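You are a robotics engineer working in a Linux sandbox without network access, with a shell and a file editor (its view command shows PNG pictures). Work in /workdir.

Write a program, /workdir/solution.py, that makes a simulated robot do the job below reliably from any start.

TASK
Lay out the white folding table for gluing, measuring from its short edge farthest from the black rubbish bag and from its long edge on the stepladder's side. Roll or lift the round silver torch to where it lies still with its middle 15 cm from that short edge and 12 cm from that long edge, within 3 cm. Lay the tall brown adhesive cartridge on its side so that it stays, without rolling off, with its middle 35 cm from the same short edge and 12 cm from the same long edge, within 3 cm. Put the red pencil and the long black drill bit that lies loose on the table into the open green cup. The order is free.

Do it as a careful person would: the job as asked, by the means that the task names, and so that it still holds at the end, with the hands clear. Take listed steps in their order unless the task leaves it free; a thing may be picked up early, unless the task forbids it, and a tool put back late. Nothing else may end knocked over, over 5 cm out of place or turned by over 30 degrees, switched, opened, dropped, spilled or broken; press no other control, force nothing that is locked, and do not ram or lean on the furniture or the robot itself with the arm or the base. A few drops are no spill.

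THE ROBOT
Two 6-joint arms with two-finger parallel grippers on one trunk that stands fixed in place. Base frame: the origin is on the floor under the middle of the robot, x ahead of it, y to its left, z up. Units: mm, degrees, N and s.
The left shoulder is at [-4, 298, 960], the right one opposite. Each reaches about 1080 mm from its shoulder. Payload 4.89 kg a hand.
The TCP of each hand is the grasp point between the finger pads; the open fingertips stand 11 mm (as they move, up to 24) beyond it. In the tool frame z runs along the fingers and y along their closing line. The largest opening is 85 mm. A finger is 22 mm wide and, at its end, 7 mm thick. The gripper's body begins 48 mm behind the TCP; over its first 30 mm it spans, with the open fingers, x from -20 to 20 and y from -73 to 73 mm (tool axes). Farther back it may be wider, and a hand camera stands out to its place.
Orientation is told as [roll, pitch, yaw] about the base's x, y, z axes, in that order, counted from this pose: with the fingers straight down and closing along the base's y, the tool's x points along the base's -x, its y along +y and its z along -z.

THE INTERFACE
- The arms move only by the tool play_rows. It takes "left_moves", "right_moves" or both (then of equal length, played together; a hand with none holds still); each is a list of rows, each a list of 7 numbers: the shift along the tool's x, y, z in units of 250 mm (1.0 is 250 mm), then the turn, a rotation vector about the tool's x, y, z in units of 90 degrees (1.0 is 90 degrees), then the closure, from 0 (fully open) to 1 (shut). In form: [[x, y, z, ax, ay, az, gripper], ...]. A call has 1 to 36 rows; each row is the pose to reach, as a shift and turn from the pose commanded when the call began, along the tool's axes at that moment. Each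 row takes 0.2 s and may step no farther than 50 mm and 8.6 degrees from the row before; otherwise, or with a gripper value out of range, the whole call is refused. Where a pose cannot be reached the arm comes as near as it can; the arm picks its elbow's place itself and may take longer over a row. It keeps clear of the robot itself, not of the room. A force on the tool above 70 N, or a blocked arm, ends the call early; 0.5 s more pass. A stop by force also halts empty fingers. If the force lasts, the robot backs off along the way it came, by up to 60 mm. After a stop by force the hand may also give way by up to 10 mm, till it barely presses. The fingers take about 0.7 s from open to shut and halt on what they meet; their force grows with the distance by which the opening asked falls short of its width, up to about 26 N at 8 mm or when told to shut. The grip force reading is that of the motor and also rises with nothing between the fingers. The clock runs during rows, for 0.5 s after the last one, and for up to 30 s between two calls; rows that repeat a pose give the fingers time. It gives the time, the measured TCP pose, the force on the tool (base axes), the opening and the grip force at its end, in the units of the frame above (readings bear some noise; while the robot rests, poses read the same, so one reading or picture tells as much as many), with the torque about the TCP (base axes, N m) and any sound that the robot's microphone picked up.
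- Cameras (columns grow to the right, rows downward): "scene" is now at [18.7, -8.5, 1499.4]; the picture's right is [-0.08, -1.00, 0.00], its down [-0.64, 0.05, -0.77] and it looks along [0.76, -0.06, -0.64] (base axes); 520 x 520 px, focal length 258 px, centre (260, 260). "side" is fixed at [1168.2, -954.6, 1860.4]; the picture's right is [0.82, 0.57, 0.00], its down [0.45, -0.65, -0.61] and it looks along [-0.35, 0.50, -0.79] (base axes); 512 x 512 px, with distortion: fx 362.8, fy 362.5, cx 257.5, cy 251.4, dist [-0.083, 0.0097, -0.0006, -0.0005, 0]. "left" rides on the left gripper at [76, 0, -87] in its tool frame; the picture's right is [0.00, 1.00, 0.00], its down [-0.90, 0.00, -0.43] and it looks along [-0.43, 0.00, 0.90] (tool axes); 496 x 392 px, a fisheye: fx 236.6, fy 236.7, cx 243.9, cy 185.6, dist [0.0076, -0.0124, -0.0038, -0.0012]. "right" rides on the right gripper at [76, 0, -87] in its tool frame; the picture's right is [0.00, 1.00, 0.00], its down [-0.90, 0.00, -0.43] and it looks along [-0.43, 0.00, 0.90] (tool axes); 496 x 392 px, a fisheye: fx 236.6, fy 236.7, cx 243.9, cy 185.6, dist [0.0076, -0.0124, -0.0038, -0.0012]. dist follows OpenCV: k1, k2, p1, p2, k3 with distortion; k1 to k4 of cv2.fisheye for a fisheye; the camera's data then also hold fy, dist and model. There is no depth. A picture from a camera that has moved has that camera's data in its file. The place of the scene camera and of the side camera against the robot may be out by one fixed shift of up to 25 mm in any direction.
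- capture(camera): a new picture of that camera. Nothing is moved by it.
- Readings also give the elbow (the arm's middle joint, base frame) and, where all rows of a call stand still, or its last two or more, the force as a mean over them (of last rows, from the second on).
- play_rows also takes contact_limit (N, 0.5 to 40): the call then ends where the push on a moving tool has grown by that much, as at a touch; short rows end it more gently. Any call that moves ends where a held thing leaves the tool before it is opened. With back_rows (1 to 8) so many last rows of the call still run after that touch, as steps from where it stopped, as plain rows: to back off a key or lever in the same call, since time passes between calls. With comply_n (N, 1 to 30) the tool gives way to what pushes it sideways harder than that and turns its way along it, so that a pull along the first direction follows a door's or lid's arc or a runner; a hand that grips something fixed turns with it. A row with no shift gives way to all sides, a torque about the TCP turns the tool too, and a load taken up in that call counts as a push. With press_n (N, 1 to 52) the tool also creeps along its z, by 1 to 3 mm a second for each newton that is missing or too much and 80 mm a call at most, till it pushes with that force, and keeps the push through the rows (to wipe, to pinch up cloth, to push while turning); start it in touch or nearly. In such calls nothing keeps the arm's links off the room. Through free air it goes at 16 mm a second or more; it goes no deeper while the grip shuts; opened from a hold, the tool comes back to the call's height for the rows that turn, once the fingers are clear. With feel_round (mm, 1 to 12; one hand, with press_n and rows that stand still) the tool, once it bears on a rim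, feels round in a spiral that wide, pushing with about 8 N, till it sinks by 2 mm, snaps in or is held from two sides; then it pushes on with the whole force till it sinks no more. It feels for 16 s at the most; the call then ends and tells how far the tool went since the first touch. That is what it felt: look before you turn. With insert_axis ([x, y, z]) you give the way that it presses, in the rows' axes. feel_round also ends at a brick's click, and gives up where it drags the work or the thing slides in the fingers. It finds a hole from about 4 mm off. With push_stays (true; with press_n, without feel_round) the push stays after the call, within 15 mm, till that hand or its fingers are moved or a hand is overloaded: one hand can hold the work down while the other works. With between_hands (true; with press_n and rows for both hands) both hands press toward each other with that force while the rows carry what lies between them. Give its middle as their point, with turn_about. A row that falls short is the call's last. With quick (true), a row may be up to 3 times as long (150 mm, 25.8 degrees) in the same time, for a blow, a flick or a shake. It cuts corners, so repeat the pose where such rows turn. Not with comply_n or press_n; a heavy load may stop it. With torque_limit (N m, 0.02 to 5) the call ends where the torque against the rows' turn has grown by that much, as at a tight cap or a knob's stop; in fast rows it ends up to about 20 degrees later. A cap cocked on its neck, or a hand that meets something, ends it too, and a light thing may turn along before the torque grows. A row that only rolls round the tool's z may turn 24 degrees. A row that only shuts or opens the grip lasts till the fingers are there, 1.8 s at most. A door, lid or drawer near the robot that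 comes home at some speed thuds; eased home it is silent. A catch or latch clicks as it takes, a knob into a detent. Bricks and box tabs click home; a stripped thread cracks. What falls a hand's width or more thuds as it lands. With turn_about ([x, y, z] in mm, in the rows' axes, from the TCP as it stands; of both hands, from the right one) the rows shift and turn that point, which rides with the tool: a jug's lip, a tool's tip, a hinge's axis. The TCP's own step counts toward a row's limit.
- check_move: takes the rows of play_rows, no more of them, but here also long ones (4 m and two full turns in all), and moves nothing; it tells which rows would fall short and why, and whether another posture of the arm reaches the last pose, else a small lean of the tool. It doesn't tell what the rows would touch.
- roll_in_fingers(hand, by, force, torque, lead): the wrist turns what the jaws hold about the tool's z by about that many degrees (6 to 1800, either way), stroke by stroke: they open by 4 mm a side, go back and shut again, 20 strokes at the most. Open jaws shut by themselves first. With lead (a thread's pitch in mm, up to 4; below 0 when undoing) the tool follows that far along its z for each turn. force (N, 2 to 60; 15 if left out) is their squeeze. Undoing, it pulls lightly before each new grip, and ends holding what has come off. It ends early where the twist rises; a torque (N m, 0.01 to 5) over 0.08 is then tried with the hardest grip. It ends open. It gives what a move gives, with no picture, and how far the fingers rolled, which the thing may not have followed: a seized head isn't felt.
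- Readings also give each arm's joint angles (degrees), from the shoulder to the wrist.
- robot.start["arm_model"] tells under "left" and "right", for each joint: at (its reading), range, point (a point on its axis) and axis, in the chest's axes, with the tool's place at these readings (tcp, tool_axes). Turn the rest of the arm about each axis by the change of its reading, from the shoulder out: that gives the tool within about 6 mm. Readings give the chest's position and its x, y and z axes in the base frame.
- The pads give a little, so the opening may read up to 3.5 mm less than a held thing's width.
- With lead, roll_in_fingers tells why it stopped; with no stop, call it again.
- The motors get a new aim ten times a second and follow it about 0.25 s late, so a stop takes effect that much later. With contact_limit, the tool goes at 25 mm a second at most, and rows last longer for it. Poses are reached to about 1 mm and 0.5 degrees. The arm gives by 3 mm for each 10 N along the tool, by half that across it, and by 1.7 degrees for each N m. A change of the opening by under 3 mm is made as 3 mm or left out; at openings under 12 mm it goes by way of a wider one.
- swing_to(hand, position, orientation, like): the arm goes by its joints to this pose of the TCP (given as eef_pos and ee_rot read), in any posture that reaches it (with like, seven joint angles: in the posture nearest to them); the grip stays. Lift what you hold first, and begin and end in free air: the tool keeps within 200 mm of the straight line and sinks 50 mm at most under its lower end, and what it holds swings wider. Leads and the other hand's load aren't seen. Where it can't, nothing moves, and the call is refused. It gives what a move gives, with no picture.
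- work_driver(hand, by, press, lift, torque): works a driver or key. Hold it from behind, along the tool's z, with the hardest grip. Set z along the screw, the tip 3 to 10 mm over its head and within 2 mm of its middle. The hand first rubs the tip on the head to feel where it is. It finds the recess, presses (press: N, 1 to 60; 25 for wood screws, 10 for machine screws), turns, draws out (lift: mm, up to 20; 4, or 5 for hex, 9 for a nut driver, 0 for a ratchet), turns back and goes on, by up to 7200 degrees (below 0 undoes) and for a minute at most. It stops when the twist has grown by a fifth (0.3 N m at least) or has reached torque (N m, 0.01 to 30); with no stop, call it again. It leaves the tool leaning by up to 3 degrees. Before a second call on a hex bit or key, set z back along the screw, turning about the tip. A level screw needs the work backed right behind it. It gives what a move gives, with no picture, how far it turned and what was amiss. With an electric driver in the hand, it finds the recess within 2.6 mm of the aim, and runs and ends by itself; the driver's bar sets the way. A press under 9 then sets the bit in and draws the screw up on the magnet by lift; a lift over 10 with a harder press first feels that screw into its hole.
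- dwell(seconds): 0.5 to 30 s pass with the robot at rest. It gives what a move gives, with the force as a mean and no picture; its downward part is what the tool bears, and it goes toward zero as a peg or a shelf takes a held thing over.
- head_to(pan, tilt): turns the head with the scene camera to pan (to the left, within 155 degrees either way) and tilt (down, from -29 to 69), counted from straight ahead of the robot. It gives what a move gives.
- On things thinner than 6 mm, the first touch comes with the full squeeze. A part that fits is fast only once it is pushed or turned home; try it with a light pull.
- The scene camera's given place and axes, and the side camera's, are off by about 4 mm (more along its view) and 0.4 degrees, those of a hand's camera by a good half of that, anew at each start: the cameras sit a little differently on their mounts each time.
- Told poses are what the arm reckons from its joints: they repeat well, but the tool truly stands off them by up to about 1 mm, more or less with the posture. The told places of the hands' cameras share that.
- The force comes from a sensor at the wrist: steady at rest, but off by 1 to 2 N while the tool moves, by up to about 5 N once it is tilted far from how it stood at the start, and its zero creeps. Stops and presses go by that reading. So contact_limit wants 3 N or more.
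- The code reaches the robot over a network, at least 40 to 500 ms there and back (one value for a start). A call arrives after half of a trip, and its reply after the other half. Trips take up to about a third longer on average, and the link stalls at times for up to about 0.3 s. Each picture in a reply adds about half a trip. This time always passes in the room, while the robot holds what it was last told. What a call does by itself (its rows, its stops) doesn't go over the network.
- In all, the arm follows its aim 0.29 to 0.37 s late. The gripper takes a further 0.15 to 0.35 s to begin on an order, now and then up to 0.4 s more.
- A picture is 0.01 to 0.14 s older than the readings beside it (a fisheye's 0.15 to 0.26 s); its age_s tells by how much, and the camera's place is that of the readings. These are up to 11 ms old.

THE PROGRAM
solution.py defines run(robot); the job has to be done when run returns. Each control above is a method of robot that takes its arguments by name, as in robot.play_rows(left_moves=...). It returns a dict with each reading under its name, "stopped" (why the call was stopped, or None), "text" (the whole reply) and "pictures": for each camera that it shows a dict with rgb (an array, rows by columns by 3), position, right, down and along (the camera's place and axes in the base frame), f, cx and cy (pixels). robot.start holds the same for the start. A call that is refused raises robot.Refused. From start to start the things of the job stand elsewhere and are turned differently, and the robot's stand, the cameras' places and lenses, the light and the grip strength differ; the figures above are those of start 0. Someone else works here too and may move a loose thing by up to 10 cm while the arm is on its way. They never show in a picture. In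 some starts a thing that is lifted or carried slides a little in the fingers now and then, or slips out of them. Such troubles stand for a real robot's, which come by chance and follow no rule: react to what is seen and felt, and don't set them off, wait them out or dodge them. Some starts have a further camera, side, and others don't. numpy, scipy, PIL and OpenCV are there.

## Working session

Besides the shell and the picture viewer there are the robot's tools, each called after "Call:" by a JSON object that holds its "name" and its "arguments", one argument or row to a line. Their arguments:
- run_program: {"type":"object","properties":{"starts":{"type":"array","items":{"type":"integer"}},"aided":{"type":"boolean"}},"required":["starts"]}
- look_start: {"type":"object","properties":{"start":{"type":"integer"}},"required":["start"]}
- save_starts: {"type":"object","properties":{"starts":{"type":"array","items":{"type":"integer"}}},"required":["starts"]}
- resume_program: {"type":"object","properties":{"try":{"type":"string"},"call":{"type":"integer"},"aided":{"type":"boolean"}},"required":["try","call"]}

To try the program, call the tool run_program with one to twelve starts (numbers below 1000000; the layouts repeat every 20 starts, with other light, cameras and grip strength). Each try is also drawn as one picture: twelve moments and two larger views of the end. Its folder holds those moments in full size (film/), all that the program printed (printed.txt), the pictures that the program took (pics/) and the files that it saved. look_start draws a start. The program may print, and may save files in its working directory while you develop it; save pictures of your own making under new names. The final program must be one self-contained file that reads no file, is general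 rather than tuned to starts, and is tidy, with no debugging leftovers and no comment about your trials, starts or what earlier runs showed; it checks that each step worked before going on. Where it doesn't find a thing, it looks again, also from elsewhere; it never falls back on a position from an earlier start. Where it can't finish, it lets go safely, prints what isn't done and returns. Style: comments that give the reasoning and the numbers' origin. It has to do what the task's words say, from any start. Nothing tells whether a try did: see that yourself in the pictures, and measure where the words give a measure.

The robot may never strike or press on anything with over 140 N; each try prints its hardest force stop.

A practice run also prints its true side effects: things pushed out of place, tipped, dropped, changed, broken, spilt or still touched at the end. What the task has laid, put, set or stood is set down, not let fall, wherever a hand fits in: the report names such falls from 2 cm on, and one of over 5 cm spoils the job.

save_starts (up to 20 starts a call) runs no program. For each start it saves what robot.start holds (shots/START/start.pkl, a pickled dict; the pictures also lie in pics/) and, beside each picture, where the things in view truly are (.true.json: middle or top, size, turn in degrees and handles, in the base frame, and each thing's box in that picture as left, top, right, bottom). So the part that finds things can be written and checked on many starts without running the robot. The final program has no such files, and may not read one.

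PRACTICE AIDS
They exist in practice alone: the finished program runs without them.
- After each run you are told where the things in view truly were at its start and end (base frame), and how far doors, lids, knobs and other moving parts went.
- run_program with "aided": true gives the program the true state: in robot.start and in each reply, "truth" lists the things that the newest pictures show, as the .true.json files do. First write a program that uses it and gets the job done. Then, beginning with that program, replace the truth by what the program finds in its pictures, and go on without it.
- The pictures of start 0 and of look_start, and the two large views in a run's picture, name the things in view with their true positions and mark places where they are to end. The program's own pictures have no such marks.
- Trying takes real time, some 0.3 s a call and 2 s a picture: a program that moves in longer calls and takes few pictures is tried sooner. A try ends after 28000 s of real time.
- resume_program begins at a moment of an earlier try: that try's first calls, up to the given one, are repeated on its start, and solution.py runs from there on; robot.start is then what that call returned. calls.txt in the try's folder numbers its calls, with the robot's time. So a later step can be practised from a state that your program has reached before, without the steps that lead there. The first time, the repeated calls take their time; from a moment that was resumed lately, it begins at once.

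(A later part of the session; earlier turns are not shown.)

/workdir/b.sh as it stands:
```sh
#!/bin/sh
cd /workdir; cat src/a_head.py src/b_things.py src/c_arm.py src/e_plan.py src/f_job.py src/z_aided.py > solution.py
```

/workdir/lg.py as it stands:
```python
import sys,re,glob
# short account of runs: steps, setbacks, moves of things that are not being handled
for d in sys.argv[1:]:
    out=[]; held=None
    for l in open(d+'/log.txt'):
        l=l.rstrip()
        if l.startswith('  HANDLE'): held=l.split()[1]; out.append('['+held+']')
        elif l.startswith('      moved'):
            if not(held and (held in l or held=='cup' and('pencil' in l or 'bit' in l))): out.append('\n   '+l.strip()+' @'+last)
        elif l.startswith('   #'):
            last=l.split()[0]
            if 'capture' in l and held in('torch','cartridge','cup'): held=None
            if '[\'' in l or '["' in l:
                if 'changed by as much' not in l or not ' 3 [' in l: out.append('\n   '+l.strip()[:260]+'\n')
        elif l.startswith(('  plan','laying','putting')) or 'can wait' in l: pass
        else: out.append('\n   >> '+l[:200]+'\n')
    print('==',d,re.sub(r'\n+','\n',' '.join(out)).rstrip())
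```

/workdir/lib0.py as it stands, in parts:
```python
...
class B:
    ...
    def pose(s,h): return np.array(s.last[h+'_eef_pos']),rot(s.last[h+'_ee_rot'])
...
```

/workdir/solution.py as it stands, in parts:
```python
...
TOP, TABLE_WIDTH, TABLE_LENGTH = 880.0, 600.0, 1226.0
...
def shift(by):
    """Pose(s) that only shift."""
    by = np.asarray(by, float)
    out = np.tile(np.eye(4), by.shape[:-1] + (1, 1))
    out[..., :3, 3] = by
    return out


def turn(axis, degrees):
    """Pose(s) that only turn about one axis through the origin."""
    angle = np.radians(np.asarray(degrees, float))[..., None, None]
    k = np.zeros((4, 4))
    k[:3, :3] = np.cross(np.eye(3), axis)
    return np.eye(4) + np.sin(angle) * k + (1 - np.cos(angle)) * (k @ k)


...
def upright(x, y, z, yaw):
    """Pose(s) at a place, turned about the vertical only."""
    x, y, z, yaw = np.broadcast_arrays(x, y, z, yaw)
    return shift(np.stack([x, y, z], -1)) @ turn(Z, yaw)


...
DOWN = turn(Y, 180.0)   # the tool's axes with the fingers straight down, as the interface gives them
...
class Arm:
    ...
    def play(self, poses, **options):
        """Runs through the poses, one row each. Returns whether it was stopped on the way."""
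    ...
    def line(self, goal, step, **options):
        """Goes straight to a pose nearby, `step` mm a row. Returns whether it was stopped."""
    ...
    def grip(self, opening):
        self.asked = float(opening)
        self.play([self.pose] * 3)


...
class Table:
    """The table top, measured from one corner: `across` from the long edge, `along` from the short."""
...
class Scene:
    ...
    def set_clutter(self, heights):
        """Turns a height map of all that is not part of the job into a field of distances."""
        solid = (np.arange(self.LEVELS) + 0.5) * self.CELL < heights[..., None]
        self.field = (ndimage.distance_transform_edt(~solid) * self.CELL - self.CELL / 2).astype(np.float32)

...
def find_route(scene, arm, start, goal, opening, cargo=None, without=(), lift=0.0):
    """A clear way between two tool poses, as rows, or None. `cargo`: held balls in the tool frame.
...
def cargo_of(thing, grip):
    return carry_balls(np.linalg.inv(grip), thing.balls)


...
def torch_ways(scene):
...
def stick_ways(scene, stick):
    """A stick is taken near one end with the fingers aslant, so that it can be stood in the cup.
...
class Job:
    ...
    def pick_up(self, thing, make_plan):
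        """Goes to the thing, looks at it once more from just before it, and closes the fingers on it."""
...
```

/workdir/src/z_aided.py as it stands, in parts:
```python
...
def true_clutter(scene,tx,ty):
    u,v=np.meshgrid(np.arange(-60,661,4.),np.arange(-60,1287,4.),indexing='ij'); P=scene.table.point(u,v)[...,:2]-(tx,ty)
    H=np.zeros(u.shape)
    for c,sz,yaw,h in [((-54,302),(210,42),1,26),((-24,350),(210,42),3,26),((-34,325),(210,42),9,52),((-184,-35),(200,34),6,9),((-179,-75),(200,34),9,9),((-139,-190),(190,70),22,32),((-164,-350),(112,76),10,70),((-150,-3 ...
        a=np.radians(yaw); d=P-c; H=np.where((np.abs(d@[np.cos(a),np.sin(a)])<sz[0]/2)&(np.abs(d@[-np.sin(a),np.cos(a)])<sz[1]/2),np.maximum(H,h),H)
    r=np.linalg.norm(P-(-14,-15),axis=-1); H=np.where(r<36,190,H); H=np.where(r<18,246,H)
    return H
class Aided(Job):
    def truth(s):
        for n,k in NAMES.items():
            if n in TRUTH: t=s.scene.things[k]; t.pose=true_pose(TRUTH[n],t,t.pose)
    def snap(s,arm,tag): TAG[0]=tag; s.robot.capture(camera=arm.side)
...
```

Call:
{"name": "run_program", "arguments": {
  "starts": [11,12,13,14,15,16,17,18,19],
  "aided": true
}}

```text
start 11: the program ran to its end; ended at 270 s after 112 calls; force stops 0; side effects: none; picture: runs/008_start11/film.png
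truly, at the start (base frame, mm): torch middle [831.0, 368.0, 902.0], turned 0.0 degrees; folding table top [894.0, -200.0, 880.0], turned -90.0 degrees; adhesive cartridge middle [924.0, -124.0, 1022.0], turned 107.0 degrees; carpenter pencil middle [738.0, -164.0, 883.0], turned -20.0 degrees; green parts cup middle [753.0, -28.0, 935.0], turned -113.0 degrees; twist drill bit middle [631.0, -447.0, 884.0], turned 95.0 degrees; lid middle [880.0, -215.0, 1120.0], turned -115.0 degrees; cedar shim middle [710.0, -235.0, 884.0], turned 6.0 degrees; cedar shim middle [715.0, -275.0, 884.0], turned 9.0 degrees; impact driver middle [730.0, -550.0, 1018.0], turned 10.0 degrees; impact driver direction switch middle [741.0, -552.0, 1039.0], slid to 0.0 (shut 0.0, open 7.0); impact driver trigger middle [763.0, -544.0, 1025.0], slid to -0.0 (shut 0.0, open 8.0); impact driver chuck middle [809.0, -536.0, 1071.0], turned to 0.0 degrees (shut 0.0, open 360.0); plinth clip pack middle [755.0, -390.0, 896.0], turned 22.0 degrees
truly, at the end (base frame, mm): torch middle [714.0, 264.0, 902.0], turned -1.0 degrees; folding table top [894.0, -200.0, 880.0], turned -90.0 degrees; adhesive cartridge middle [707.0, 55.0, 904.0], turned 71.0 degrees; carpenter pencil middle [747.0, -36.0, 959.0], turned -113.0 degrees; green parts cup middle [754.0, -67.0, 935.0], turned -113.0 degrees; twist drill bit middle [754.0, -67.0, 900.0], turned 112.0 degrees; impact driver middle [730.0, -550.0, 1018.0], turned 10.0 degrees; impact driver direction switch middle [741.0, -552.0, 1039.0], slid to 0.0 (shut 0.0, open 7.0); impact driver trigger middle [763.0, -544.0, 1025.0], slid to -0.0 (shut 0.0, open 8.0); impact driver chuck middle [809.0, -536.0, 1071.0], turned to 0.0 degrees (shut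 0.0, open 360.0); impact driver battery middle [735.0, -549.0, 908.0], turned 10.0 degrees
truly, parts that move: impact driver direction switch slides from 0 (shut) to 7 (open) mm: 0 at the start, 0 to 0 on the way, 0 at the end; impact driver trigger slides from 0 (shut) to 8 (open) mm: -0 at the start, -0 to -0 on the way, -0 at the end; impact driver chuck turns from 0 (shut) to 360 (open) degrees: 0 at the start, 0 to 0 on the way, 0 at the end; open hinge carton front flap turns from 0 (shut) to 120 (open) degrees: 62 at the start, 61.9 to 62 on the way, 61.9 at the end; open hinge carton right flap turns from 0 (shut) to 120 (open) degrees: 92 at the start, 92 to 92 on the way, 92 at the end; impact driver battery release catch turns from 0 (shut) to 14 (open) degrees: -0 at the start, -0 to -0 on the way, -0 at the end; organizer right latch turns from 0 (shut) to 60 (open) degrees: 0 at the start, 0 to 0 on the way, 0 at the end; organizer left latch turns from 0 (shut) to 60 (open) degrees: 0 at the start, 0 to 0 on the way, 0 at the end
not done: []

start 12: the program ran to its end; ended at 243 s after 99 calls; force stops 0; side effects: none; picture: runs/008_start12/film.png
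truly, at the start (base frame, mm): torch middle [768.0, 304.0, 902.0], turned 0.0 degrees; folding table top [894.0, -200.0, 880.0], turned -90.0 degrees; adhesive cartridge middle [908.0, -101.0, 1022.0], turned -63.0 degrees; carpenter pencil middle [780.0, -130.0, 883.0], turned -177.0 degrees; green parts cup middle [658.0, -33.0, 935.0], turned 74.0 degrees; twist drill bit middle [617.0, -500.0, 884.0], turned 83.0 degrees; cedar shim middle [710.0, -235.0, 884.0], turned 6.0 degrees; cedar shim middle [715.0, -275.0, 884.0], turned 9.0 degrees; lid middle [880.0, -215.0, 1120.0], turned -115.0 degrees; impact driver middle [730.0, -550.0, 1018.0], turned 10.0 degrees; plinth clip pack middle [755.0, -390.0, 896.0], turned 22.0 degrees; impact driver trigger middle [763.0, -544.0, 1025.0], slid to -0.0 (shut 0.0, open 8.0); impact driver chuck middle [809.0, -536.0, 1071.0], turned to 0.0 degrees (shut 0.0, open 360.0)
truly, at the end (base frame, mm): torch middle [715.0, 264.0, 902.0], turned 0.0 degrees; folding table top [894.0, -200.0, 880.0], turned -90.0 degrees; adhesive cartridge middle [707.0, 58.0, 904.0], turned -130.0 degrees; carpenter pencil middle [660.0, -32.0, 931.0], turned -151.0 degrees; green parts cup middle [658.0, -33.0, 935.0], turned 74.0 degrees; twist drill bit middle [658.0, -33.0, 900.0], turned 119.0 degrees; impact driver middle [730.0, -550.0, 1018.0], turned 10.0 degrees; impact driver trigger middle [763.0, -544.0, 1025.0], slid to -0.0 (shut 0.0, open 8.0); impact driver chuck middle [809.0, -536.0, 1071.0], turned to 0.0 degrees (shut 0.0, open 360.0); impact driver battery middle [735.0, -549.0, 908.0], turned 10.0 degrees
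truly, parts that move: impact driver trigger slides from 0 (shut) to 8 (open) mm: -0 at the start, -0 to -0 on the way, -0 at the end; impact driver chuck turns from 0 (shut) to 360 (open) degrees: 0 at the start, 0 to 0 on the way, 0 at the end; impact driver direction switch slides from 0 (shut) to 7 (open) mm: 0 at the start, 0 to 0 on the way, 0 at the end; open hinge carton front flap turns from 0 (shut) to 120 (open) degrees: 62 at the start, 61.9 to 62 on the way, 61.9 at the end; open hinge carton right flap turns from 0 (shut) to 120 (open) degrees: 92 at the start, 92 to 92 on the way, 92 at the end; impact driver battery release catch turns from 0 (shut) to 14 (open) degrees: -0 at the start, -0 to -0 on the way, -0 at the end; organizer right latch turns from 0 (shut) to 60 (open) degrees: 0 at the start, 0 to 0 on the way, 0 at the end; organizer left latch turns from 0 (shut) to 60 (open) degrees: 0 at the start, 0 to 0 on the way, 0 at the end
not done: []

start 13: the program crashed; ended at 6 s after 5 calls; force stops 0; side effects: none; picture: runs/008_start13/film.png
truly, at the start (base frame, mm): torch middle [777.0, 277.0, 902.0], turned 0.0 degrees; adhesive cartridge middle [919.0, -55.0, 1022.0], turned 180.0 degrees; carpenter pencil middle [655.0, -66.0, 883.0], turned 2.0 degrees; green parts cup middle [727.0, 23.0, 935.0], turned 172.0 degrees; twist drill bit middle [620.0, -396.0, 884.0], turned -85.0 degrees; cedar shim middle [710.0, -185.0, 884.0], turned 6.0 degrees; cedar shim middle [715.0, -225.0, 884.0], turned 9.0 degrees; lid middle [880.0, -165.0, 1120.0], turned -115.0 degrees
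truly, at the end (base frame, mm): torch middle [777.0, 277.0, 902.0], turned 0.0 degrees; adhesive cartridge middle [919.0, -55.0, 1022.0], turned 180.0 degrees; carpenter pencil middle [655.0, -66.0, 883.0], turned 2.0 degrees; green parts cup middle [727.0, 23.0, 935.0], turned 172.0 degrees; twist drill bit middle [620.0, -396.0, 884.0], turned -85.0 degrees; impact driver middle [730.0, -500.0, 1018.0], turned 10.0 degrees; impact driver direction switch middle [741.0, -502.0, 1039.0], slid to 0.0 (shut 0.0, open 7.0); impact driver trigger middle [763.0, -494.0, 1025.0], slid to -0.0 (shut 0.0, open 8.0); impact driver chuck middle [809.0, -486.0, 1071.0], turned to 0.0 degrees (shut 0.0, open 360.0); impact driver battery middle [735.0, -499.0, 908.0], turned 10.0 degrees; plinth clip pack middle [755.0, -340.0, 896.0], turned 22.0 degrees
truly, parts that move: impact driver direction switch slides from 0 (shut) to 7 (open) mm: 0 at the start, 0 to 0 on the way, 0 at the end; impact driver trigger slides from 0 (shut) to 8 (open) mm: -0 at the start, -0 to -0 on the way, -0 at the end; impact driver chuck turns from 0 (shut) to 360 (open) degrees: 0 at the start, 0 to 0 on the way, 0 at the end
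   #5 capture scene pic 2
Traceback (most recent call last):
  File "solution.py", line 998, in run
    try: Aided(Spy(robot)).work()
         ~~~~~~~~~~~~~~~~~~~~~~^^
  File "solution.py", line 872, in work
    self.survey()
    ~~~~~~~~~~~^^
  File "solution.py", line 967, in survey
    else: b=TRUTH['water bottle']['centre']; tx,ty=b[0]+14,b[1]+15
            ~~~~~^^^^^^^^^^^^^^^^
KeyError: 'water bottle'

start 14: the program ran to its end; ended at 354 s after 147 calls; force stops 0; side effects: none; picture: runs/008_start14/film.png
truly, at the start (base frame, mm): torch middle [759.0, 332.0, 902.0], turned 0.0 degrees; adhesive cartridge middle [875.0, -57.0, 1022.0], turned 33.0 degrees; carpenter pencil middle [602.0, -75.0, 883.0], turned 5.0 degrees; green parts cup middle [669.0, 22.0, 935.0], turned -176.0 degrees; twist drill bit middle [645.0, -573.0, 884.0], turned -4.0 degrees; lid middle [830.0, -165.0, 1120.0], turned -115.0 degrees; cedar shim middle [660.0, -185.0, 884.0], turned 6.0 degrees; cedar shim middle [665.0, -225.0, 884.0], turned 9.0 degrees
truly, at the end (base frame, mm): torch middle [664.0, 314.0, 902.0], turned 0.0 degrees; folding table top [844.0, -150.0, 880.0], turned -90.0 degrees; adhesive cartridge middle [657.0, 100.0, 904.0], turned 75.0 degrees; carpenter pencil middle [692.0, 0.0, 942.0], turned 94.0 degrees; green parts cup middle [670.0, 3.0, 935.0], turned -176.0 degrees; twist drill bit middle [670.0, 3.0, 900.0], turned 138.0 degrees; impact driver middle [680.0, -500.0, 1018.0], turned 10.0 degrees; impact driver direction switch middle [691.0, -502.0, 1039.0], slid to 0.0 (shut 0.0, open 7.0); impact driver trigger middle [713.0, -494.0, 1025.0], slid to -0.0 (shut 0.0, open 8.0); impact driver chuck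 middle [759.0, -486.0, 1071.0], turned to 0.0 degrees (shut 0.0, open 360.0); impact driver battery middle [685.0, -499.0, 908.0], turned 10.0 degrees; impact driver battery release catch middle [744.0, -489.0, 908.0], turned to -0.0 degrees (shut 0.0, open 14.0)
truly, parts that move: impact driver direction switch slides from 0 (shut) to 7 (open) mm: 0 at the start, 0 to 0 on the way, 0 at the end; impact driver trigger slides from 0 (shut) to 8 (open) mm: -0 at the start, -0 to -0 on the way, -0 at the end; impact driver chuck turns from 0 (shut) to 360 (open) degrees: 0 at the start, 0 to 0 on the way, 0 at the end; impact driver battery release catch turns from 0 (shut) to 14 (open) degrees: -0 at the start, -0 to -0 on the way, -0 at the end; organizer right latch turns from 0 (shut) to 60 (open) degrees: 0 at the start, 0 to 0 on the way, 0 at the end; open hinge carton front flap turns from 0 (shut) to 120 (open) degrees: 62 at the start, 61.9 to 62 on the way, 61.9 at the end; organizer left latch turns from 0 (shut) to 60 (open) degrees: 0 at the start, 0 to 0 on the way, 0 at the end; open hinge carton right flap turns from 0 (shut) to 120 (open) degrees: 92 at the start, 92 to 92 on the way, 92 at the end
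not done: []

start 15: the program ran to its end; ended at 274 s after 123 calls; force stops 0; side effects: none; picture: runs/008_start15/film.png
truly, at the start (base frame, mm): torch middle [765.0, 259.0, 902.0], turned 0.0 degrees; folding table top [894.0, -200.0, 880.0], turned -90.0 degrees; adhesive cartridge middle [920.0, -104.0, 1022.0], turned 114.0 degrees; carpenter pencil middle [738.0, -164.0, 883.0], turned -20.0 degrees; green parts cup middle [707.0, -20.0, 935.0], turned -72.0 degrees; twist drill bit middle [625.0, -410.0, 884.0], turned -86.0 degrees; impact driver middle [730.0, -550.0, 1018.0], turned 10.0 degrees; impact driver direction switch middle [741.0, -552.0, 1039.0], slid to 0.0 (shut 0.0, open 7.0); cedar shim middle [715.0, -275.0, 884.0], turned 9.0 degrees; cedar shim middle [710.0, -235.0, 884.0], turned 6.0 degrees; lid middle [880.0, -215.0, 1120.0], turned -115.0 degrees; impact driver trigger middle [763.0, -544.0, 1025.0], slid to -0.0 (shut 0.0, open 8.0); impact driver chuck middle [809.0, -536.0, 1071.0], turned to 0.0 degrees (shut 0.0, open 360.0)
truly, at the end (base frame, mm): torch middle [713.0, 264.0, 902.0], turned -1.0 degrees; folding table top [894.0, -200.0, 880.0], turned -90.0 degrees; adhesive cartridge middle [710.0, 51.0, 904.0], turned -115.0 degrees; carpenter pencil middle [712.0, -38.0, 942.0], turned -70.0 degrees; green parts cup middle [697.0, -48.0, 935.0], turned -72.0 degrees; twist drill bit middle [697.0, -48.0, 900.0], turned -117.0 degrees; impact driver middle [730.0, -550.0, 1018.0], turned 10.0 degrees; impact driver direction switch middle [741.0, -552.0, 1039.0], slid to 0.0 (shut 0.0, open 7.0); impact driver trigger middle [763.0, -544.0, 1025.0], slid to -0.0 (shut 0.0,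 open 8.0); impact driver chuck middle [809.0, -536.0, 1071.0], turned to 0.0 degrees (shut 0.0, open 360.0); impact driver battery middle [735.0, -549.0, 908.0], turned 10.0 degrees
truly, parts that move: impact driver direction switch slides from 0 (shut) to 7 (open) mm: 0 at the start, 0 to 0 on the way, 0 at the end; impact driver trigger slides from 0 (shut) to 8 (open) mm: -0 at the start, -0 to -0 on the way, -0 at the end; impact driver chuck turns from 0 (shut) to 360 (open) degrees: 0 at the start, 0 to 0 on the way, 0 at the end; open hinge carton front flap turns from 0 (shut) to 120 (open) degrees: 62 at the start, 62 to 62 on the way, 62 at the end; open hinge carton right flap turns from 0 (shut) to 120 (open) degrees: 92 at the start, 92 to 92 on the way, 92 at the end; impact driver battery release catch turns from 0 (shut) to 14 (open) degrees: -0 at the start, -0 to -0 on the way, -0 at the end; organizer right latch turns from 0 (shut) to 60 (open) degrees: 0 at the start, 0 to 0 on the way, 0 at the end; organizer left latch turns from 0 (shut) to 60 (open) degrees: 0 at the start, 0 to 0 on the way, 0 at the end
not done: []

start 16: the program ran to its end; ended at 329 s after 128 calls; force stops 0; side effects: none; picture: runs/008_start16/film.png
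truly, at the start (base frame, mm): torch middle [764.0, 382.0, 902.0], turned 0.0 degrees; adhesive cartridge middle [917.0, -52.0, 1022.0], turned 47.0 degrees; carpenter pencil middle [738.0, -114.0, 883.0], turned -20.0 degrees; green parts cup middle [705.0, -1.0, 935.0], turned -24.0 degrees; twist drill bit middle [634.0, -551.0, 884.0], turned 96.0 degrees; cedar shim middle [710.0, -185.0, 884.0], turned 6.0 degrees; cedar shim middle [715.0, -225.0, 884.0], turned 9.0 degrees; lid middle [880.0, -165.0, 1120.0], turned -115.0 degrees
truly, at the end (base frame, mm): torch middle [714.0, 314.0, 902.0], turned -1.0 degrees; folding table top [894.0, -150.0, 880.0], turned -90.0 degrees; adhesive cartridge middle [706.0, 108.0, 904.0], turned -120.0 degrees; carpenter pencil middle [733.0, 14.0, 959.0], turned -115.0 degrees; green parts cup middle [706.0, -2.0, 935.0], turned -24.0 degrees; twist drill bit middle [706.0, -2.0, 900.0], turned -159.0 degrees; impact driver middle [730.0, -500.0, 1018.0], turned 10.0 degrees; impact driver direction switch middle [741.0, -502.0, 1039.0], slid to 0.0 (shut 0.0, open 7.0); impact driver chuck middle [809.0, -486.0, 1071.0], turned to 0.0 degrees (shut 0.0, open 360.0); impact driver battery middle [735.0, -499.0, 908.0], turned 10.0 degrees
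truly, parts that move: impact driver direction switch slides from 0 (shut) to 7 (open) mm: 0 at the start, 0 to 0 on the way, 0 at the end; impact driver trigger slides from 0 (shut) to 8 (open) mm: -0 at the start, -0 to -0 on the way, -0 at the end; impact driver chuck turns from 0 (shut) to 360 (open) degrees: 0 at the start, 0 to 0 on the way, 0 at the end; open hinge carton front flap turns from 0 (shut) to 120 (open) degrees: 62 at the start, 61.9 to 62 on the way, 61.9 at the end; organizer left latch turns from 0 (shut) to 60 (open) degrees: 0 at the start, 0 to 0 on the way, 0 at the end; open hinge carton right flap turns from 0 (shut) to 120 (open) degrees: 92 at the start, 92 to 92 on the way, 92 at the end; impact driver battery release catch turns from 0 (shut) to 14 (open) degrees: -0 at the start, -0 to -0 on the way, -0 at the end; organizer right latch turns from 0 (shut) to 60 (open) degrees: 0 at the start, 0 to 0 on the way, 0 at the end
not done: []

start 17: the program ran to its end; ended at 243 s after 104 calls; force stops 0; side effects: none; picture: runs/008_start17/film.png
truly, at the start (base frame, mm): torch middle [751.0, 371.0, 902.0], turned 0.0 degrees; folding table top [894.0, -150.0, 880.0], turned -90.0 degrees; adhesive cartridge middle [923.0, -53.0, 1022.0], turned -50.0 degrees; carpenter pencil middle [738.0, -114.0, 883.0], turned -20.0 degrees; green parts cup middle [646.0, -12.0, 935.0], turned 93.0 degrees; twist drill bit middle [625.0, -360.0, 884.0], turned -86.0 degrees
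truly, at the end (base frame, mm): torch middle [714.0, 314.0, 902.0], turned -1.0 degrees; folding table top [894.0, -150.0, 880.0], turned -90.0 degrees; adhesive cartridge middle [711.0, 114.0, 904.0], turned 40.0 degrees; carpenter pencil middle [649.0, -13.0, 932.0], turned 139.0 degrees; green parts cup middle [647.0, -11.0, 935.0], turned 93.0 degrees; twist drill bit middle [647.0, -11.0, 900.0], turned -132.0 degrees; impact driver middle [730.0, -500.0, 1018.0], turned 10.0 degrees; impact driver trigger middle [763.0, -494.0, 1025.0], slid to -0.0 (shut 0.0, open 8.0); impact driver chuck middle [809.0, -486.0, 1071.0], turned to 0.0 degrees (shut 0.0, open 360.0); impact driver battery middle [735.0, -499.0, 908.0], turned 10.0 degrees
truly, parts that move: impact driver direction switch slides from 0 (shut) to 7 (open) mm: 0 at the start, 0 to 0 on the way, 0 at the end; impact driver trigger slides from 0 (shut) to 8 (open) mm: -0 at the start, -0 to -0 on the way, -0 at the end; impact driver chuck turns from 0 (shut) to 360 (open) degrees: 0 at the start, 0 to 0 on the way, 0 at the end; open hinge carton front flap turns from 0 (shut) to 120 (open) degrees: 62 at the start, 61.9 to 62 on the way, 61.9 at the end; open hinge carton right flap turns from 0 (shut) to 120 (open) degrees: 92 at the start, 92 to 92 on the way, 92 at the end; impact driver battery release catch turns from 0 (shut) to 14 (open) degrees: -0 at the start, -0 to -0 on the way, -0 at the end; organizer right latch turns from 0 (shut) to 60 (open) degrees: 0 at the start, 0 to 0 on the way, 0 at the end; organizer left latch turns from 0 (shut) to 60 (open) degrees: 0 at the start, 0 to 0 on the way, 0 at the end
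not done: []

start 18: the program ran to its end; ended at 230 s after 101 calls; force stops 0; side effects: none; picture: runs/008_start18/film.png
truly, at the start (base frame, mm): torch middle [800.0, 291.0, 902.0], turned 0.0 degrees; folding table top [894.0, -200.0, 880.0], turned -90.0 degrees; adhesive cartridge middle [916.0, -91.0, 1022.0], turned -89.0 degrees; carpenter pencil middle [738.0, -164.0, 883.0], turned -20.0 degrees; green parts cup middle [641.0, -47.0, 935.0], turned -89.0 degrees; twist drill bit middle [625.0, -410.0, 884.0], turned -86.0 degrees; cedar shim middle [710.0, -235.0, 884.0], turned 6.0 degrees; cedar shim middle [715.0, -275.0, 884.0], turned 9.0 degrees; lid middle [880.0, -215.0, 1120.0], turned -115.0 degrees
truly, at the end (base frame, mm): torch middle [714.0, 264.0, 902.0], turned 0.0 degrees; folding table top [894.0, -200.0, 880.0], turned -90.0 degrees; adhesive cartridge middle [702.0, 54.0, 904.0], turned 55.0 degrees; carpenter pencil middle [643.0, -57.0, 938.0], turned 143.0 degrees; green parts cup middle [641.0, -47.0, 935.0], turned -89.0 degrees; twist drill bit middle [641.0, -47.0, 900.0], turned -134.0 degrees; impact driver middle [730.0, -550.0, 1018.0], turned 10.0 degrees; impact driver trigger middle [763.0, -544.0, 1025.0], slid to -0.0 (shut 0.0, open 8.0); impact driver chuck middle [809.0, -536.0, 1071.0], turned to 0.0 degrees (shut 0.0, open 360.0); impact driver battery middle [735.0, -549.0, 908.0], turned 10.0 degrees
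truly, parts that move: impact driver direction switch slides from 0 (shut) to 7 (open) mm: 0 at the start, 0 to 0 on the way, 0 at the end; impact driver trigger slides from 0 (shut) to 8 (open) mm: -0 at the start, -0 to -0 on the way, -0 at the end; impact driver chuck turns from 0 (shut) to 360 (open) degrees: 0 at the start, 0 to 0 on the way, 0 at the end; open hinge carton front flap turns from 0 (shut) to 120 (open) degrees: 62 at the start, 61.9 to 62 on the way, 61.9 at the end; open hinge carton right flap turns from 0 (shut) to 120 (open) degrees: 92 at the start, 92 to 92 on the way, 92 at the end; impact driver battery release catch turns from 0 (shut) to 14 (open) degrees: -0 at the start, -0 to -0 on the way, -0 at the end; organizer right latch turns from 0 (shut) to 60 (open) degrees: 0 at the start, 0 to 0 on the way, 0 at the end; organizer left latch turns from 0 (shut) to 60 (open) degrees: 0 at the start, 0 to 0 on the way, 0 at the end
not done: []

start 19: the program ran to its end; ended at 296 s after 111 calls; force stops 0; side effects: none; picture: runs/008_start19/film.png
truly, at the start (base frame, mm): torch middle [762.0, 333.0, 902.0], turned 0.0 degrees; folding table top [844.0, -150.0, 880.0], turned -90.0 degrees; adhesive cartridge middle [813.0, -71.0, 1022.0], turned 13.0 degrees; carpenter pencil middle [634.0, -111.0, 883.0], turned -13.0 degrees; green parts cup middle [646.0, -10.0, 935.0], turned -100.0 degrees; twist drill bit middle [582.0, -480.0, 884.0], turned 76.0 degrees
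truly, at the end (base frame, mm): torch middle [663.0, 313.0, 902.0], turned 0.0 degrees; folding table top [844.0, -150.0, 880.0], turned -90.0 degrees; adhesive cartridge middle [649.0, 100.0, 903.0], turned 60.0 degrees; carpenter pencil middle [630.0, 14.0, 946.0], turned -55.0 degrees; green parts cup middle [646.0, -10.0, 935.0], turned -100.0 degrees; twist drill bit middle [586.0, -394.0, 884.0], turned 92.0 degrees; impact driver middle [680.0, -500.0, 1018.0], turned 10.0 degrees; impact driver direction switch middle [691.0, -502.0, 1039.0], slid to 0.0 (shut 0.0, open 7.0); impact driver trigger middle [713.0, -494.0, 1025.0], slid to -0.0 (shut 0.0, open 8.0); impact driver chuck middle [759.0, -486.0, 1071.0], turned to 0.0 degrees (shut 0.0, open 360.0); impact driver battery middle [685.0, -499.0, 908.0], turned 10.0 degrees
truly, parts that move: impact driver direction switch slides from 0 (shut) to 7 (open) mm: 0 at the start, 0 to 0 on the way, 0 at the end; impact driver trigger slides from 0 (shut) to 8 (open) mm: -0 at the start, -0 to -0 on the way, -0 at the end; impact driver chuck turns from 0 (shut) to 360 (open) degrees: 0 at the start, 0 to 0 on the way, 0 at the end; impact driver battery release catch turns from 0 (shut) to 14 (open) degrees: -0 at the start, -0 to -0 on the way, -0 at the end; organizer right latch turns from 0 (shut) to 60 (open) degrees: 0 at the start, 0 to 0 on the way, 0 at the end; open hinge carton front flap turns from 0 (shut) to 120 (open) degrees: 62 at the start, 61.9 to 62 on the way, 61.9 at the end; open hinge carton right flap turns from 0 (shut) to 120 (open) degrees: 92 at the start, 92 to 92 on the way, 92 at the end; organizer left latch turns from 0 (shut) to 60 (open) degrees: 0 at the start, 0 to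 0 on the way, 0 at the end
not done: ['putting the bit into the cup']
```

```bash
cd /workdir; python lg.py runs/008_* | cut -c1-220
```

```text
== runs/008_start11 [torch] [cup] [cartridge] [bit] [pencil] 
   >> not done: []
== runs/008_start12 [torch] [bit] [cartridge] [pencil] 
   >> not done: []
== runs/008_start13 
== runs/008_start14 [torch] [cup] [cartridge] [bit] 
   moved carpenter pencil [602.0, -75.0, 883.0] -> [645.0, -133.0, 883.0] 3.0 0 @#108 
   >> the fingers did not close on the pencil
 [pencil] [cup] 
   >> not done: []
== runs/008_start15 [torch] [bit] [cup] [cartridge] [pencil] [cup] 
   >> not done: []
== runs/008_start16 [torch] [bit] [cartridge] [cup] [pencil] [cup] 
   >> not done: []
== runs/008_start17 [torch] [bit] [cartridge] [pencil] 
   >> not done: []
== runs/008_start18 [torch] [bit] 
   >>   SLID bit #64 [23.  0. 52.] -> [20. -0. 54.] open 7.6 tilt 68
 [cartridge] [pencil] 
   >> not done: []
== runs/008_start19 [torch] [bit] 
   #65 122.0 right 36r [589.1, -465.1, 1153.7] [13.3, 40.2, -71.2] F [-0.4, 0.4, 0.8] o 0.0  ['heard: thud', 'stopped in row 18 (right hand): the held thing left the tool; the commanded pose is now the measured one']
 
   >>   SLID bit #65 [18.  0. 57.] -> [-156.  -52.  215.] open 0.0 tilt 90
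 
   >> the bit slipped out of the fingers
 [cartridge] [bit] 
   #89 210.9 right 27r [589.8, -313.1, 982.5] [-4.7, -18.0, -81.4] F [0.1, 0.6, 0.1] o 0.0  ['stopped in row 8 (right hand): the held thing left the tool; the commanded pose is now the measured one']
 
   >>   SLID bit #89 [-29.   0.  44.] -> [-45.  -6. 119.] open 0.0 tilt 90
 
   >> the bit slipped out of the fingers
 
   >> no clear way to handle the bit
 [pencil] 
   >>   SLID pencil #101 [26. -1. 67.] -> [21. -0. 72.] open 14.1 tilt 78
 
   >> no clear way to handle the bit
 
   >> not done: ['putting the bit into the cup']
```

```bash
cd /workdir; sed -n '/putting the bit/,$p' runs/008_start19/log.txt | grep -v "capture" | cut -c1-170 | uniq | head -90
```

```text
putting the bit into the cup
  plan bit right cost 27 grip [-57.  -0.  21.] [ 0.79  0.   -0.62] cam 0.79 toolz [ 0.19  0.76 -0.62] put [102. 473.  64.] [-0.36 -0.25 -0.9 ] toolz [ 0.17  0.12 -0.98] 2
   #59 100.1 left 13r [429.7, 482.5, 1229.6] [-0.1, -0.4, -0.2] F [0.2, 0.4, 0.2] o 84.9  
   #60 107.7 right 27r [568.3, -534.7, 995.4] [-0.1, 52.0, -104.2] F [0.4, 0.9, 1.5] o 27.9  
   #62 109.4 right 2r [568.6, -534.8, 976.3] [-0.1, 52.0, -104.1] F [0.4, 0.3, 1.3] o 27.9  
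   #63 113.1 right 5r [568.8, -534.8, 904.5] [-0.1, 52.0, -104.1] F [-0.3, 0.7, 1.2] o 27.9 5 
   #64 115.2 right 3r [568.8, -534.7, 904.5] [-0.1, 52.0, -103.6] F [-0.1, 0.7, 1.3] o 7.5  
  HANDLE bit
   #65 122.0 right 36r [589.1, -465.1, 1153.7] [13.3, 40.2, -71.2] F [-0.4, 0.4, 0.8] o 0.0  ['heard: thud', 'stopped in row 18 (right hand): the held thing left the tool
      moved twist drill bit [582.0, -480.0, 884.0] -> [580.0, -443.0, 884.0] 90.0 90
  SLID bit #65 [18.  0. 57.] -> [-156.  -52.  215.] open 0.0 tilt 90
the bit slipped out of the fingers
   #66 123.7 left 4r [429.2, 482.5, 1289.6] [0.0, -0.4, -0.2] F [-0.2, 0.5, -0.3] o 84.9  
   #67 125.6 left 5r [430.3, 482.7, 1230.2] [0.0, 0.2, -0.2] F [-0.1, 0.1, 0.6] o 84.9  
   #68 127.3 right 4r [589.0, -465.4, 1213.4] [13.4, 40.2, -71.2] F [-0.1, 0.4, 1.0] o 0.0  
   #69 131.2 right 15r [430.6, -483.1, 1230.6] [0.0, 0.0, -0.2] F [0.2, 0.9, 0.0] o 85.2  
putting the bit into the cup
  plan bit right cost 62 grip [47. -0. 24.] [-0.5   0.   -0.87] cam -0.5 toolz [-0.   -0.5  -0.87] put [102. 473.  64.] [-0.25  0.36  0.9 ] toolz [-0.32  0.46 -0.83] 2.1s
the bit can wait
putting the pencil into the cup
the pencil can wait
laying the cartridge
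  plan cartridge left cost 68 grip [-31.  -0.   8.] [-0.42  0.   -0.91] cam -0.42 toolz [-0.16 -0.89 -0.42] put [108. 358.  24.] [ 0.87 -0.5   0.  ] toolz [-0.48  0.01 -0
  plan cartridge left cost 37 grip [-31.  -0.   8.] [-0.42  0.   -0.91] cam -0.42 toolz [-0.16 -0.89 -0.42] put [112. 362.  24.] [ 0.87 -0.5   0.  ] toolz [-0.37  0.21 -0
  plan cartridge left cost 68 grip [-31.  -0.   8.] [-0.42  0.   -0.91] cam -0.42 toolz [-0.16 -0.89 -0.42] put [108. 358.  24.] [ 0.87 -0.5   0.  ] toolz [-0.48  0.01 -0
   #71 148.9 left 21r [831.5, 27.1, 1034.7] [-0.6, 64.8, 79.5] F [1.3, 2.6, 5.1] o 66.9  
   #73 150.6 left 2r [827.5, 8.9, 1025.6] [0.3, 65.3, 80.3] F [2.0, 3.5, 4.7] o 66.9  
   #74 154.8 left 6r [814.5, -63.8, 990.9] [0.4, 64.8, 80.4] F [2.0, 3.1, 5.1] o 66.9 5 
   #75 157.3 left 3r [814.5, -63.7, 991.2] [0.4, 64.8, 80.4] F [1.6, 3.4, 5.2] o 47.7  
  HANDLE cartridge
   #76 166.7 left 31r [626.0, 122.4, 949.4] [16.3, -23.7, 143.4] F [-2.1, -0.1, -3.0] o 46.8  
      moved adhesive cartridge [813.0, -71.0, 1022.0] -> [653.0, 104.0, 942.0] 60.0 90
   #77 168.8 left 3r [625.6, 122.2, 919.5] [16.6, -24.2, 142.8] F [-2.5, -0.5, -3.0] o 46.8 5 
      moved adhesive cartridge [653.0, 104.0, 942.0] -> [652.0, 104.0, 912.0] 59.0 91
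   #78 171.0 left 7r [625.8, 122.2, 911.2] [16.5, -23.8, 143.3] F [-1.9, -0.1, -1.0] o 46.8 3 ['stopped in row 7 (left hand): the force on the tool changed by as much as 
      moved adhesive cartridge [652.0, 104.0, 912.0] -> [652.0, 104.0, 904.0] 60.0 90
   #79 172.9 left 3r [626.0, 122.6, 911.4] [16.5, -23.8, 143.3] F [-2.0, -0.2, 1.0] o 58.8  
      moved adhesive cartridge [652.0, 104.0, 904.0] -> [649.0, 100.0, 903.0] 60.0 90
   #80 174.8 left 5r [626.2, 122.4, 981.2] [16.6, -24.5, 142.9] F [-2.2, 0.0, 0.6] o 58.8  
   #81 181.4 left 28r [696.0, 100.0, 1091.3] [0.1, -12.1, 0.2] F [1.4, 0.5, 0.9] o 84.9  
putting the bit into the cup
  plan bit right cost 62 grip [47. -0. 24.] [-0.5   0.   -0.87] cam -0.5 toolz [-0.   -0.5  -0.87] put [102. 473.  64.] [-0.25  0.36  0.9 ] toolz [-0.32  0.46 -0.83] 2.2s
the bit can wait
putting the pencil into the cup
the pencil can wait
putting the bit into the cup
  plan bit right cost 62 grip [47. -0. 24.] [-0.5   0.   -0.87] cam -0.5 toolz [-0.   -0.5  -0.87] put [102. 473.  64.] [-0.25  0.36  0.9 ] toolz [-0.32  0.46 -0.83] 2.1s
  plan bit right cost 35 grip [26. -0. 23.] [-0.26  0.   -0.97] cam -0.26 toolz [-0.   -0.26 -0.97] put [102. 473.  64.] [0.36 0.25 0.9 ] toolz [ 0.62  0.43 -0.66] 2.2s
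  plan bit right cost 62 grip [47. -0. 24.] [-0.5   0.   -0.87] cam -0.5 toolz [-0.   -0.5  -0.87] put [102. 473.  64.] [-0.25  0.36  0.9 ] toolz [-0.32  0.46 -0.83] 2.2s
   #83 194.8 left 17r [431.2, 483.4, 1228.8] [0.0, -0.1, -0.4] F [0.0, -0.3, 0.1] o 84.9  
   #84 199.2 right 17r [579.5, -395.8, 997.7] [-0.2, -30.1, -89.6] F [0.0, 0.5, 0.3] o 27.9  
   #86 200.8 right 2r [580.3, -397.0, 979.6] [0.3, -30.1, -90.4] F [0.4, 0.7, 0.2] o 27.9  
   #87 204.6 right 5r [579.9, -396.1, 908.0] [-0.3, -30.0, -90.1] F [0.8, 0.8, -0.1] o 27.9 5 
   #88 206.7 right 3r [579.9, -396.1, 908.0] [-0.3, -30.0, -90.1] F [0.6, 0.6, 0.6] o 8.1  
  HANDLE bit
   #89 210.9 right 27r [589.8, -313.1, 982.5] [-4.7, -18.0, -81.4] F [0.1, 0.6, 0.1] o 0.0  ['stopped in row 8 (right hand): the held thing left the tool; the commanded p
      moved twist drill bit [580.0, -443.0, 884.0] -> [586.0, -394.0, 884.0] 92.0 90
  SLID bit #89 [-29.   0.  44.] -> [-45.  -6. 119.] open 0.0 tilt 90
the bit slipped out of the fingers
   #90 212.6 left 4r [431.1, 483.3, 1288.6] [0.1, 0.0, -0.4] F [-0.2, 0.4, 0.2] o 84.9  
   #91 214.5 left 5r [429.9, 483.0, 1229.9] [0.0, 0.1, 0.2] F [0.0, 0.0, 0.3] o 84.9  
   #92 216.2 right 4r [589.7, -313.1, 1042.7] [-4.6, -17.8, -81.4] F [0.1, 0.7, 0.0] o 0.0  
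   #93 220.0 right 14r [430.0, -482.1, 1230.6] [-0.1, -0.1, 0.1] F [0.1, 0.5, 0.4] o 85.2  
putting the bit into the cup
  plan bit None
the bit can wait
putting the pencil into the cup
the pencil can wait
putting the bit into the cup
  plan bit None
  plan bit right cost 81 grip [-30.  -0.  21.] [-0.  0. -1.] cam -0.0 toolz [ 0. -0. -1.] put [102. 473.  64.] [-0.36 -0.25 -0.9 ] toolz [ 0.74  0.52 -0.44] 2.1s
  plan cup left cost 2 grip [  0.  51. 114.] [-0.   -0.07 -1.  ] cam -0.0 toolz [-0.07  0.01 -1.  ] put [ 94. 481.   0.] [-0.17 -0.98  0.  ] toolz [-0.07  0.01 -1.  ] 0.8
  plan bit None
  plan cup right cost 5 grip [ -0.  51. 114.] [ 0.   -0.07 -1.  ] cam -0.0 toolz [-0.07  0.01 -1.  ] put [118. 489.   0.] [-0.17 -0.98  0.  ] toolz [-0.07  0.01 -1.  ] 0.
  plan bit None
  plan cup left cost 7 grip [ -0. -51. 114.] [ 0.    0.07 -1.  ] cam -0.0 toolz [ 0.07 -0.01 -1.  ] put [ 70. 473.   0.] [-0.17 -0.98  0.  ] toolz [ 0.07 -0.01 -1.  ] 0.7
  plan bit None
  plan cup left cost 31 grip [  0.  51. 114.] [-0.   -0.07 -1.  ] cam -0.0 toolz [-0.07  0.01 -1.  ] put [ 78. 449.   0.] [-0.42 -0.91  0.  ] toolz [-0.06  0.03 -1.  ] 2.
  plan bit None
  plan cup left cost 33 grip [  0.  51. 114.] [-0.   -0.07 -1.  ] cam -0.0 toolz [-0.07  0.01 -1.  ] put [ 86. 505.   0.] [-0.17 -0.98  0.  ] toolz [-0.07  0.01 -1.  ] 1.
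  plan bit None
  plan cup left cost 49 grip [  0.  51. 114.] [-0.   -0.07 -1.  ] cam -0.0 toolz [-0.07  0.01 -1.  ] put [102. 457.   0.] [-0.42 -0.91  0.  ] toolz [-0.06  0.03 -1.  ] 2.
  plan bit None
no clear way to handle the bit
putting the pencil into the cup
  plan pencil right cost 17 grip [-69.  -0.  21.] [ 0.79  0.   -0.62] cam 0.79 toolz [ 0.77 -0.18 -0.62] put [101. 471.  95.] [ 0.16 -0.23 -0.96] toolz [-0.21  0.31 -0.93
   #95 244.3 right 27r [560.9, -118.7, 1076.6] [-8.4, 47.7, 151.5] F [-0.3, 0.9, -0.3] o 34.5  
   #96 246.4 right 6r [566.5, -95.2, 995.1] [-0.3, 52.0, 166.8] F [-0.1, 1.2, -0.1] o 34.5  
   #98 248.0 right 2r [566.5, -95.3, 976.4] [-0.2, 52.0, 166.8] F [0.1, 1.0, 0.0] o 34.5  
   #99 251.8 right 5r [567.0, -95.8, 905.1] [-0.3, 52.0, 166.8] F [0.0, 1.1, 0.1] o 34.5 5 
```

```bash
cd /workdir; sed -i "s/else: b=TRUTH\['water bottle'\]\['centre'\]; tx,ty=b\[0\]+14,b\[1\]+15/else: b=TRUTH['impact driver']['centre']; tx,ty=b[0]+164,b[1]+350/" src/z_aided.py; ./b.sh; cat >> solution.py <<'E'
class Exp(Aided):
    def survey(s):
        for a in s.arms: a.line(upright(480,300 if a.side=='left' else -450,1230,0)@turn(Y,-15)@DOWN,35)
        for a in s.arms: s.snap(a,'ready')
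        b=TRUTH['impact driver']['centre']; tx,ty=b[0]+164,b[1]+350
        s.scene.table=T=Table(np.array([tx-300,ty+613]),X,-Y); s.scene.set_clutter(true_clutter(s.scene,tx,ty)); s.truth()
    def work(s):
        s.survey(); s.cup_home=s.cup.pose
        for th,ways in ((s.bit,lambda:stick_ways(s.scene,s.bit)),(s.torch,lambda:torch_ways(s.scene))):
            plan=s.pick_up(th,lambda:s.plan(th,ways())); arm=plan.arm; HELD[0]=None
            goal=plan.put@plan.grip
            route=find_route(s.scene,arm,arm.pose,shift(Z*plan.drop)@goal,th.thickness,cargo_of(th,plan.grip),(th,),lift=20)
            route=np.concatenate([route,route[::-1]])
            for k in range(0,len(route),2):
                arm.play(route[k:k+2]); t=[t for n,t in TRUTH.items() if NAMES.get(n)==th.name][0]; r=s.robot.last
                print('IN',th.name,r['clock'],k,'z',round(arm.pose[2,3]-TOP),((np.array(t['centre'])-arm.pose[:3,3])@arm.pose[:3,:3]).round(),'g',(-arm.pose[2,:3]).round(1),r[arm.side+'_opening'],r[arm.side+'_finger_force'])
                if arm.opening<3: break
            arm.grip(40); arm.line(shift(Z*80)@arm.pose,20); th.pose=None
Aided=Exp
E
sed -i 's/def truth(s):/def truth(s,_=0):/' solution.py
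```

```text
(no output)
```

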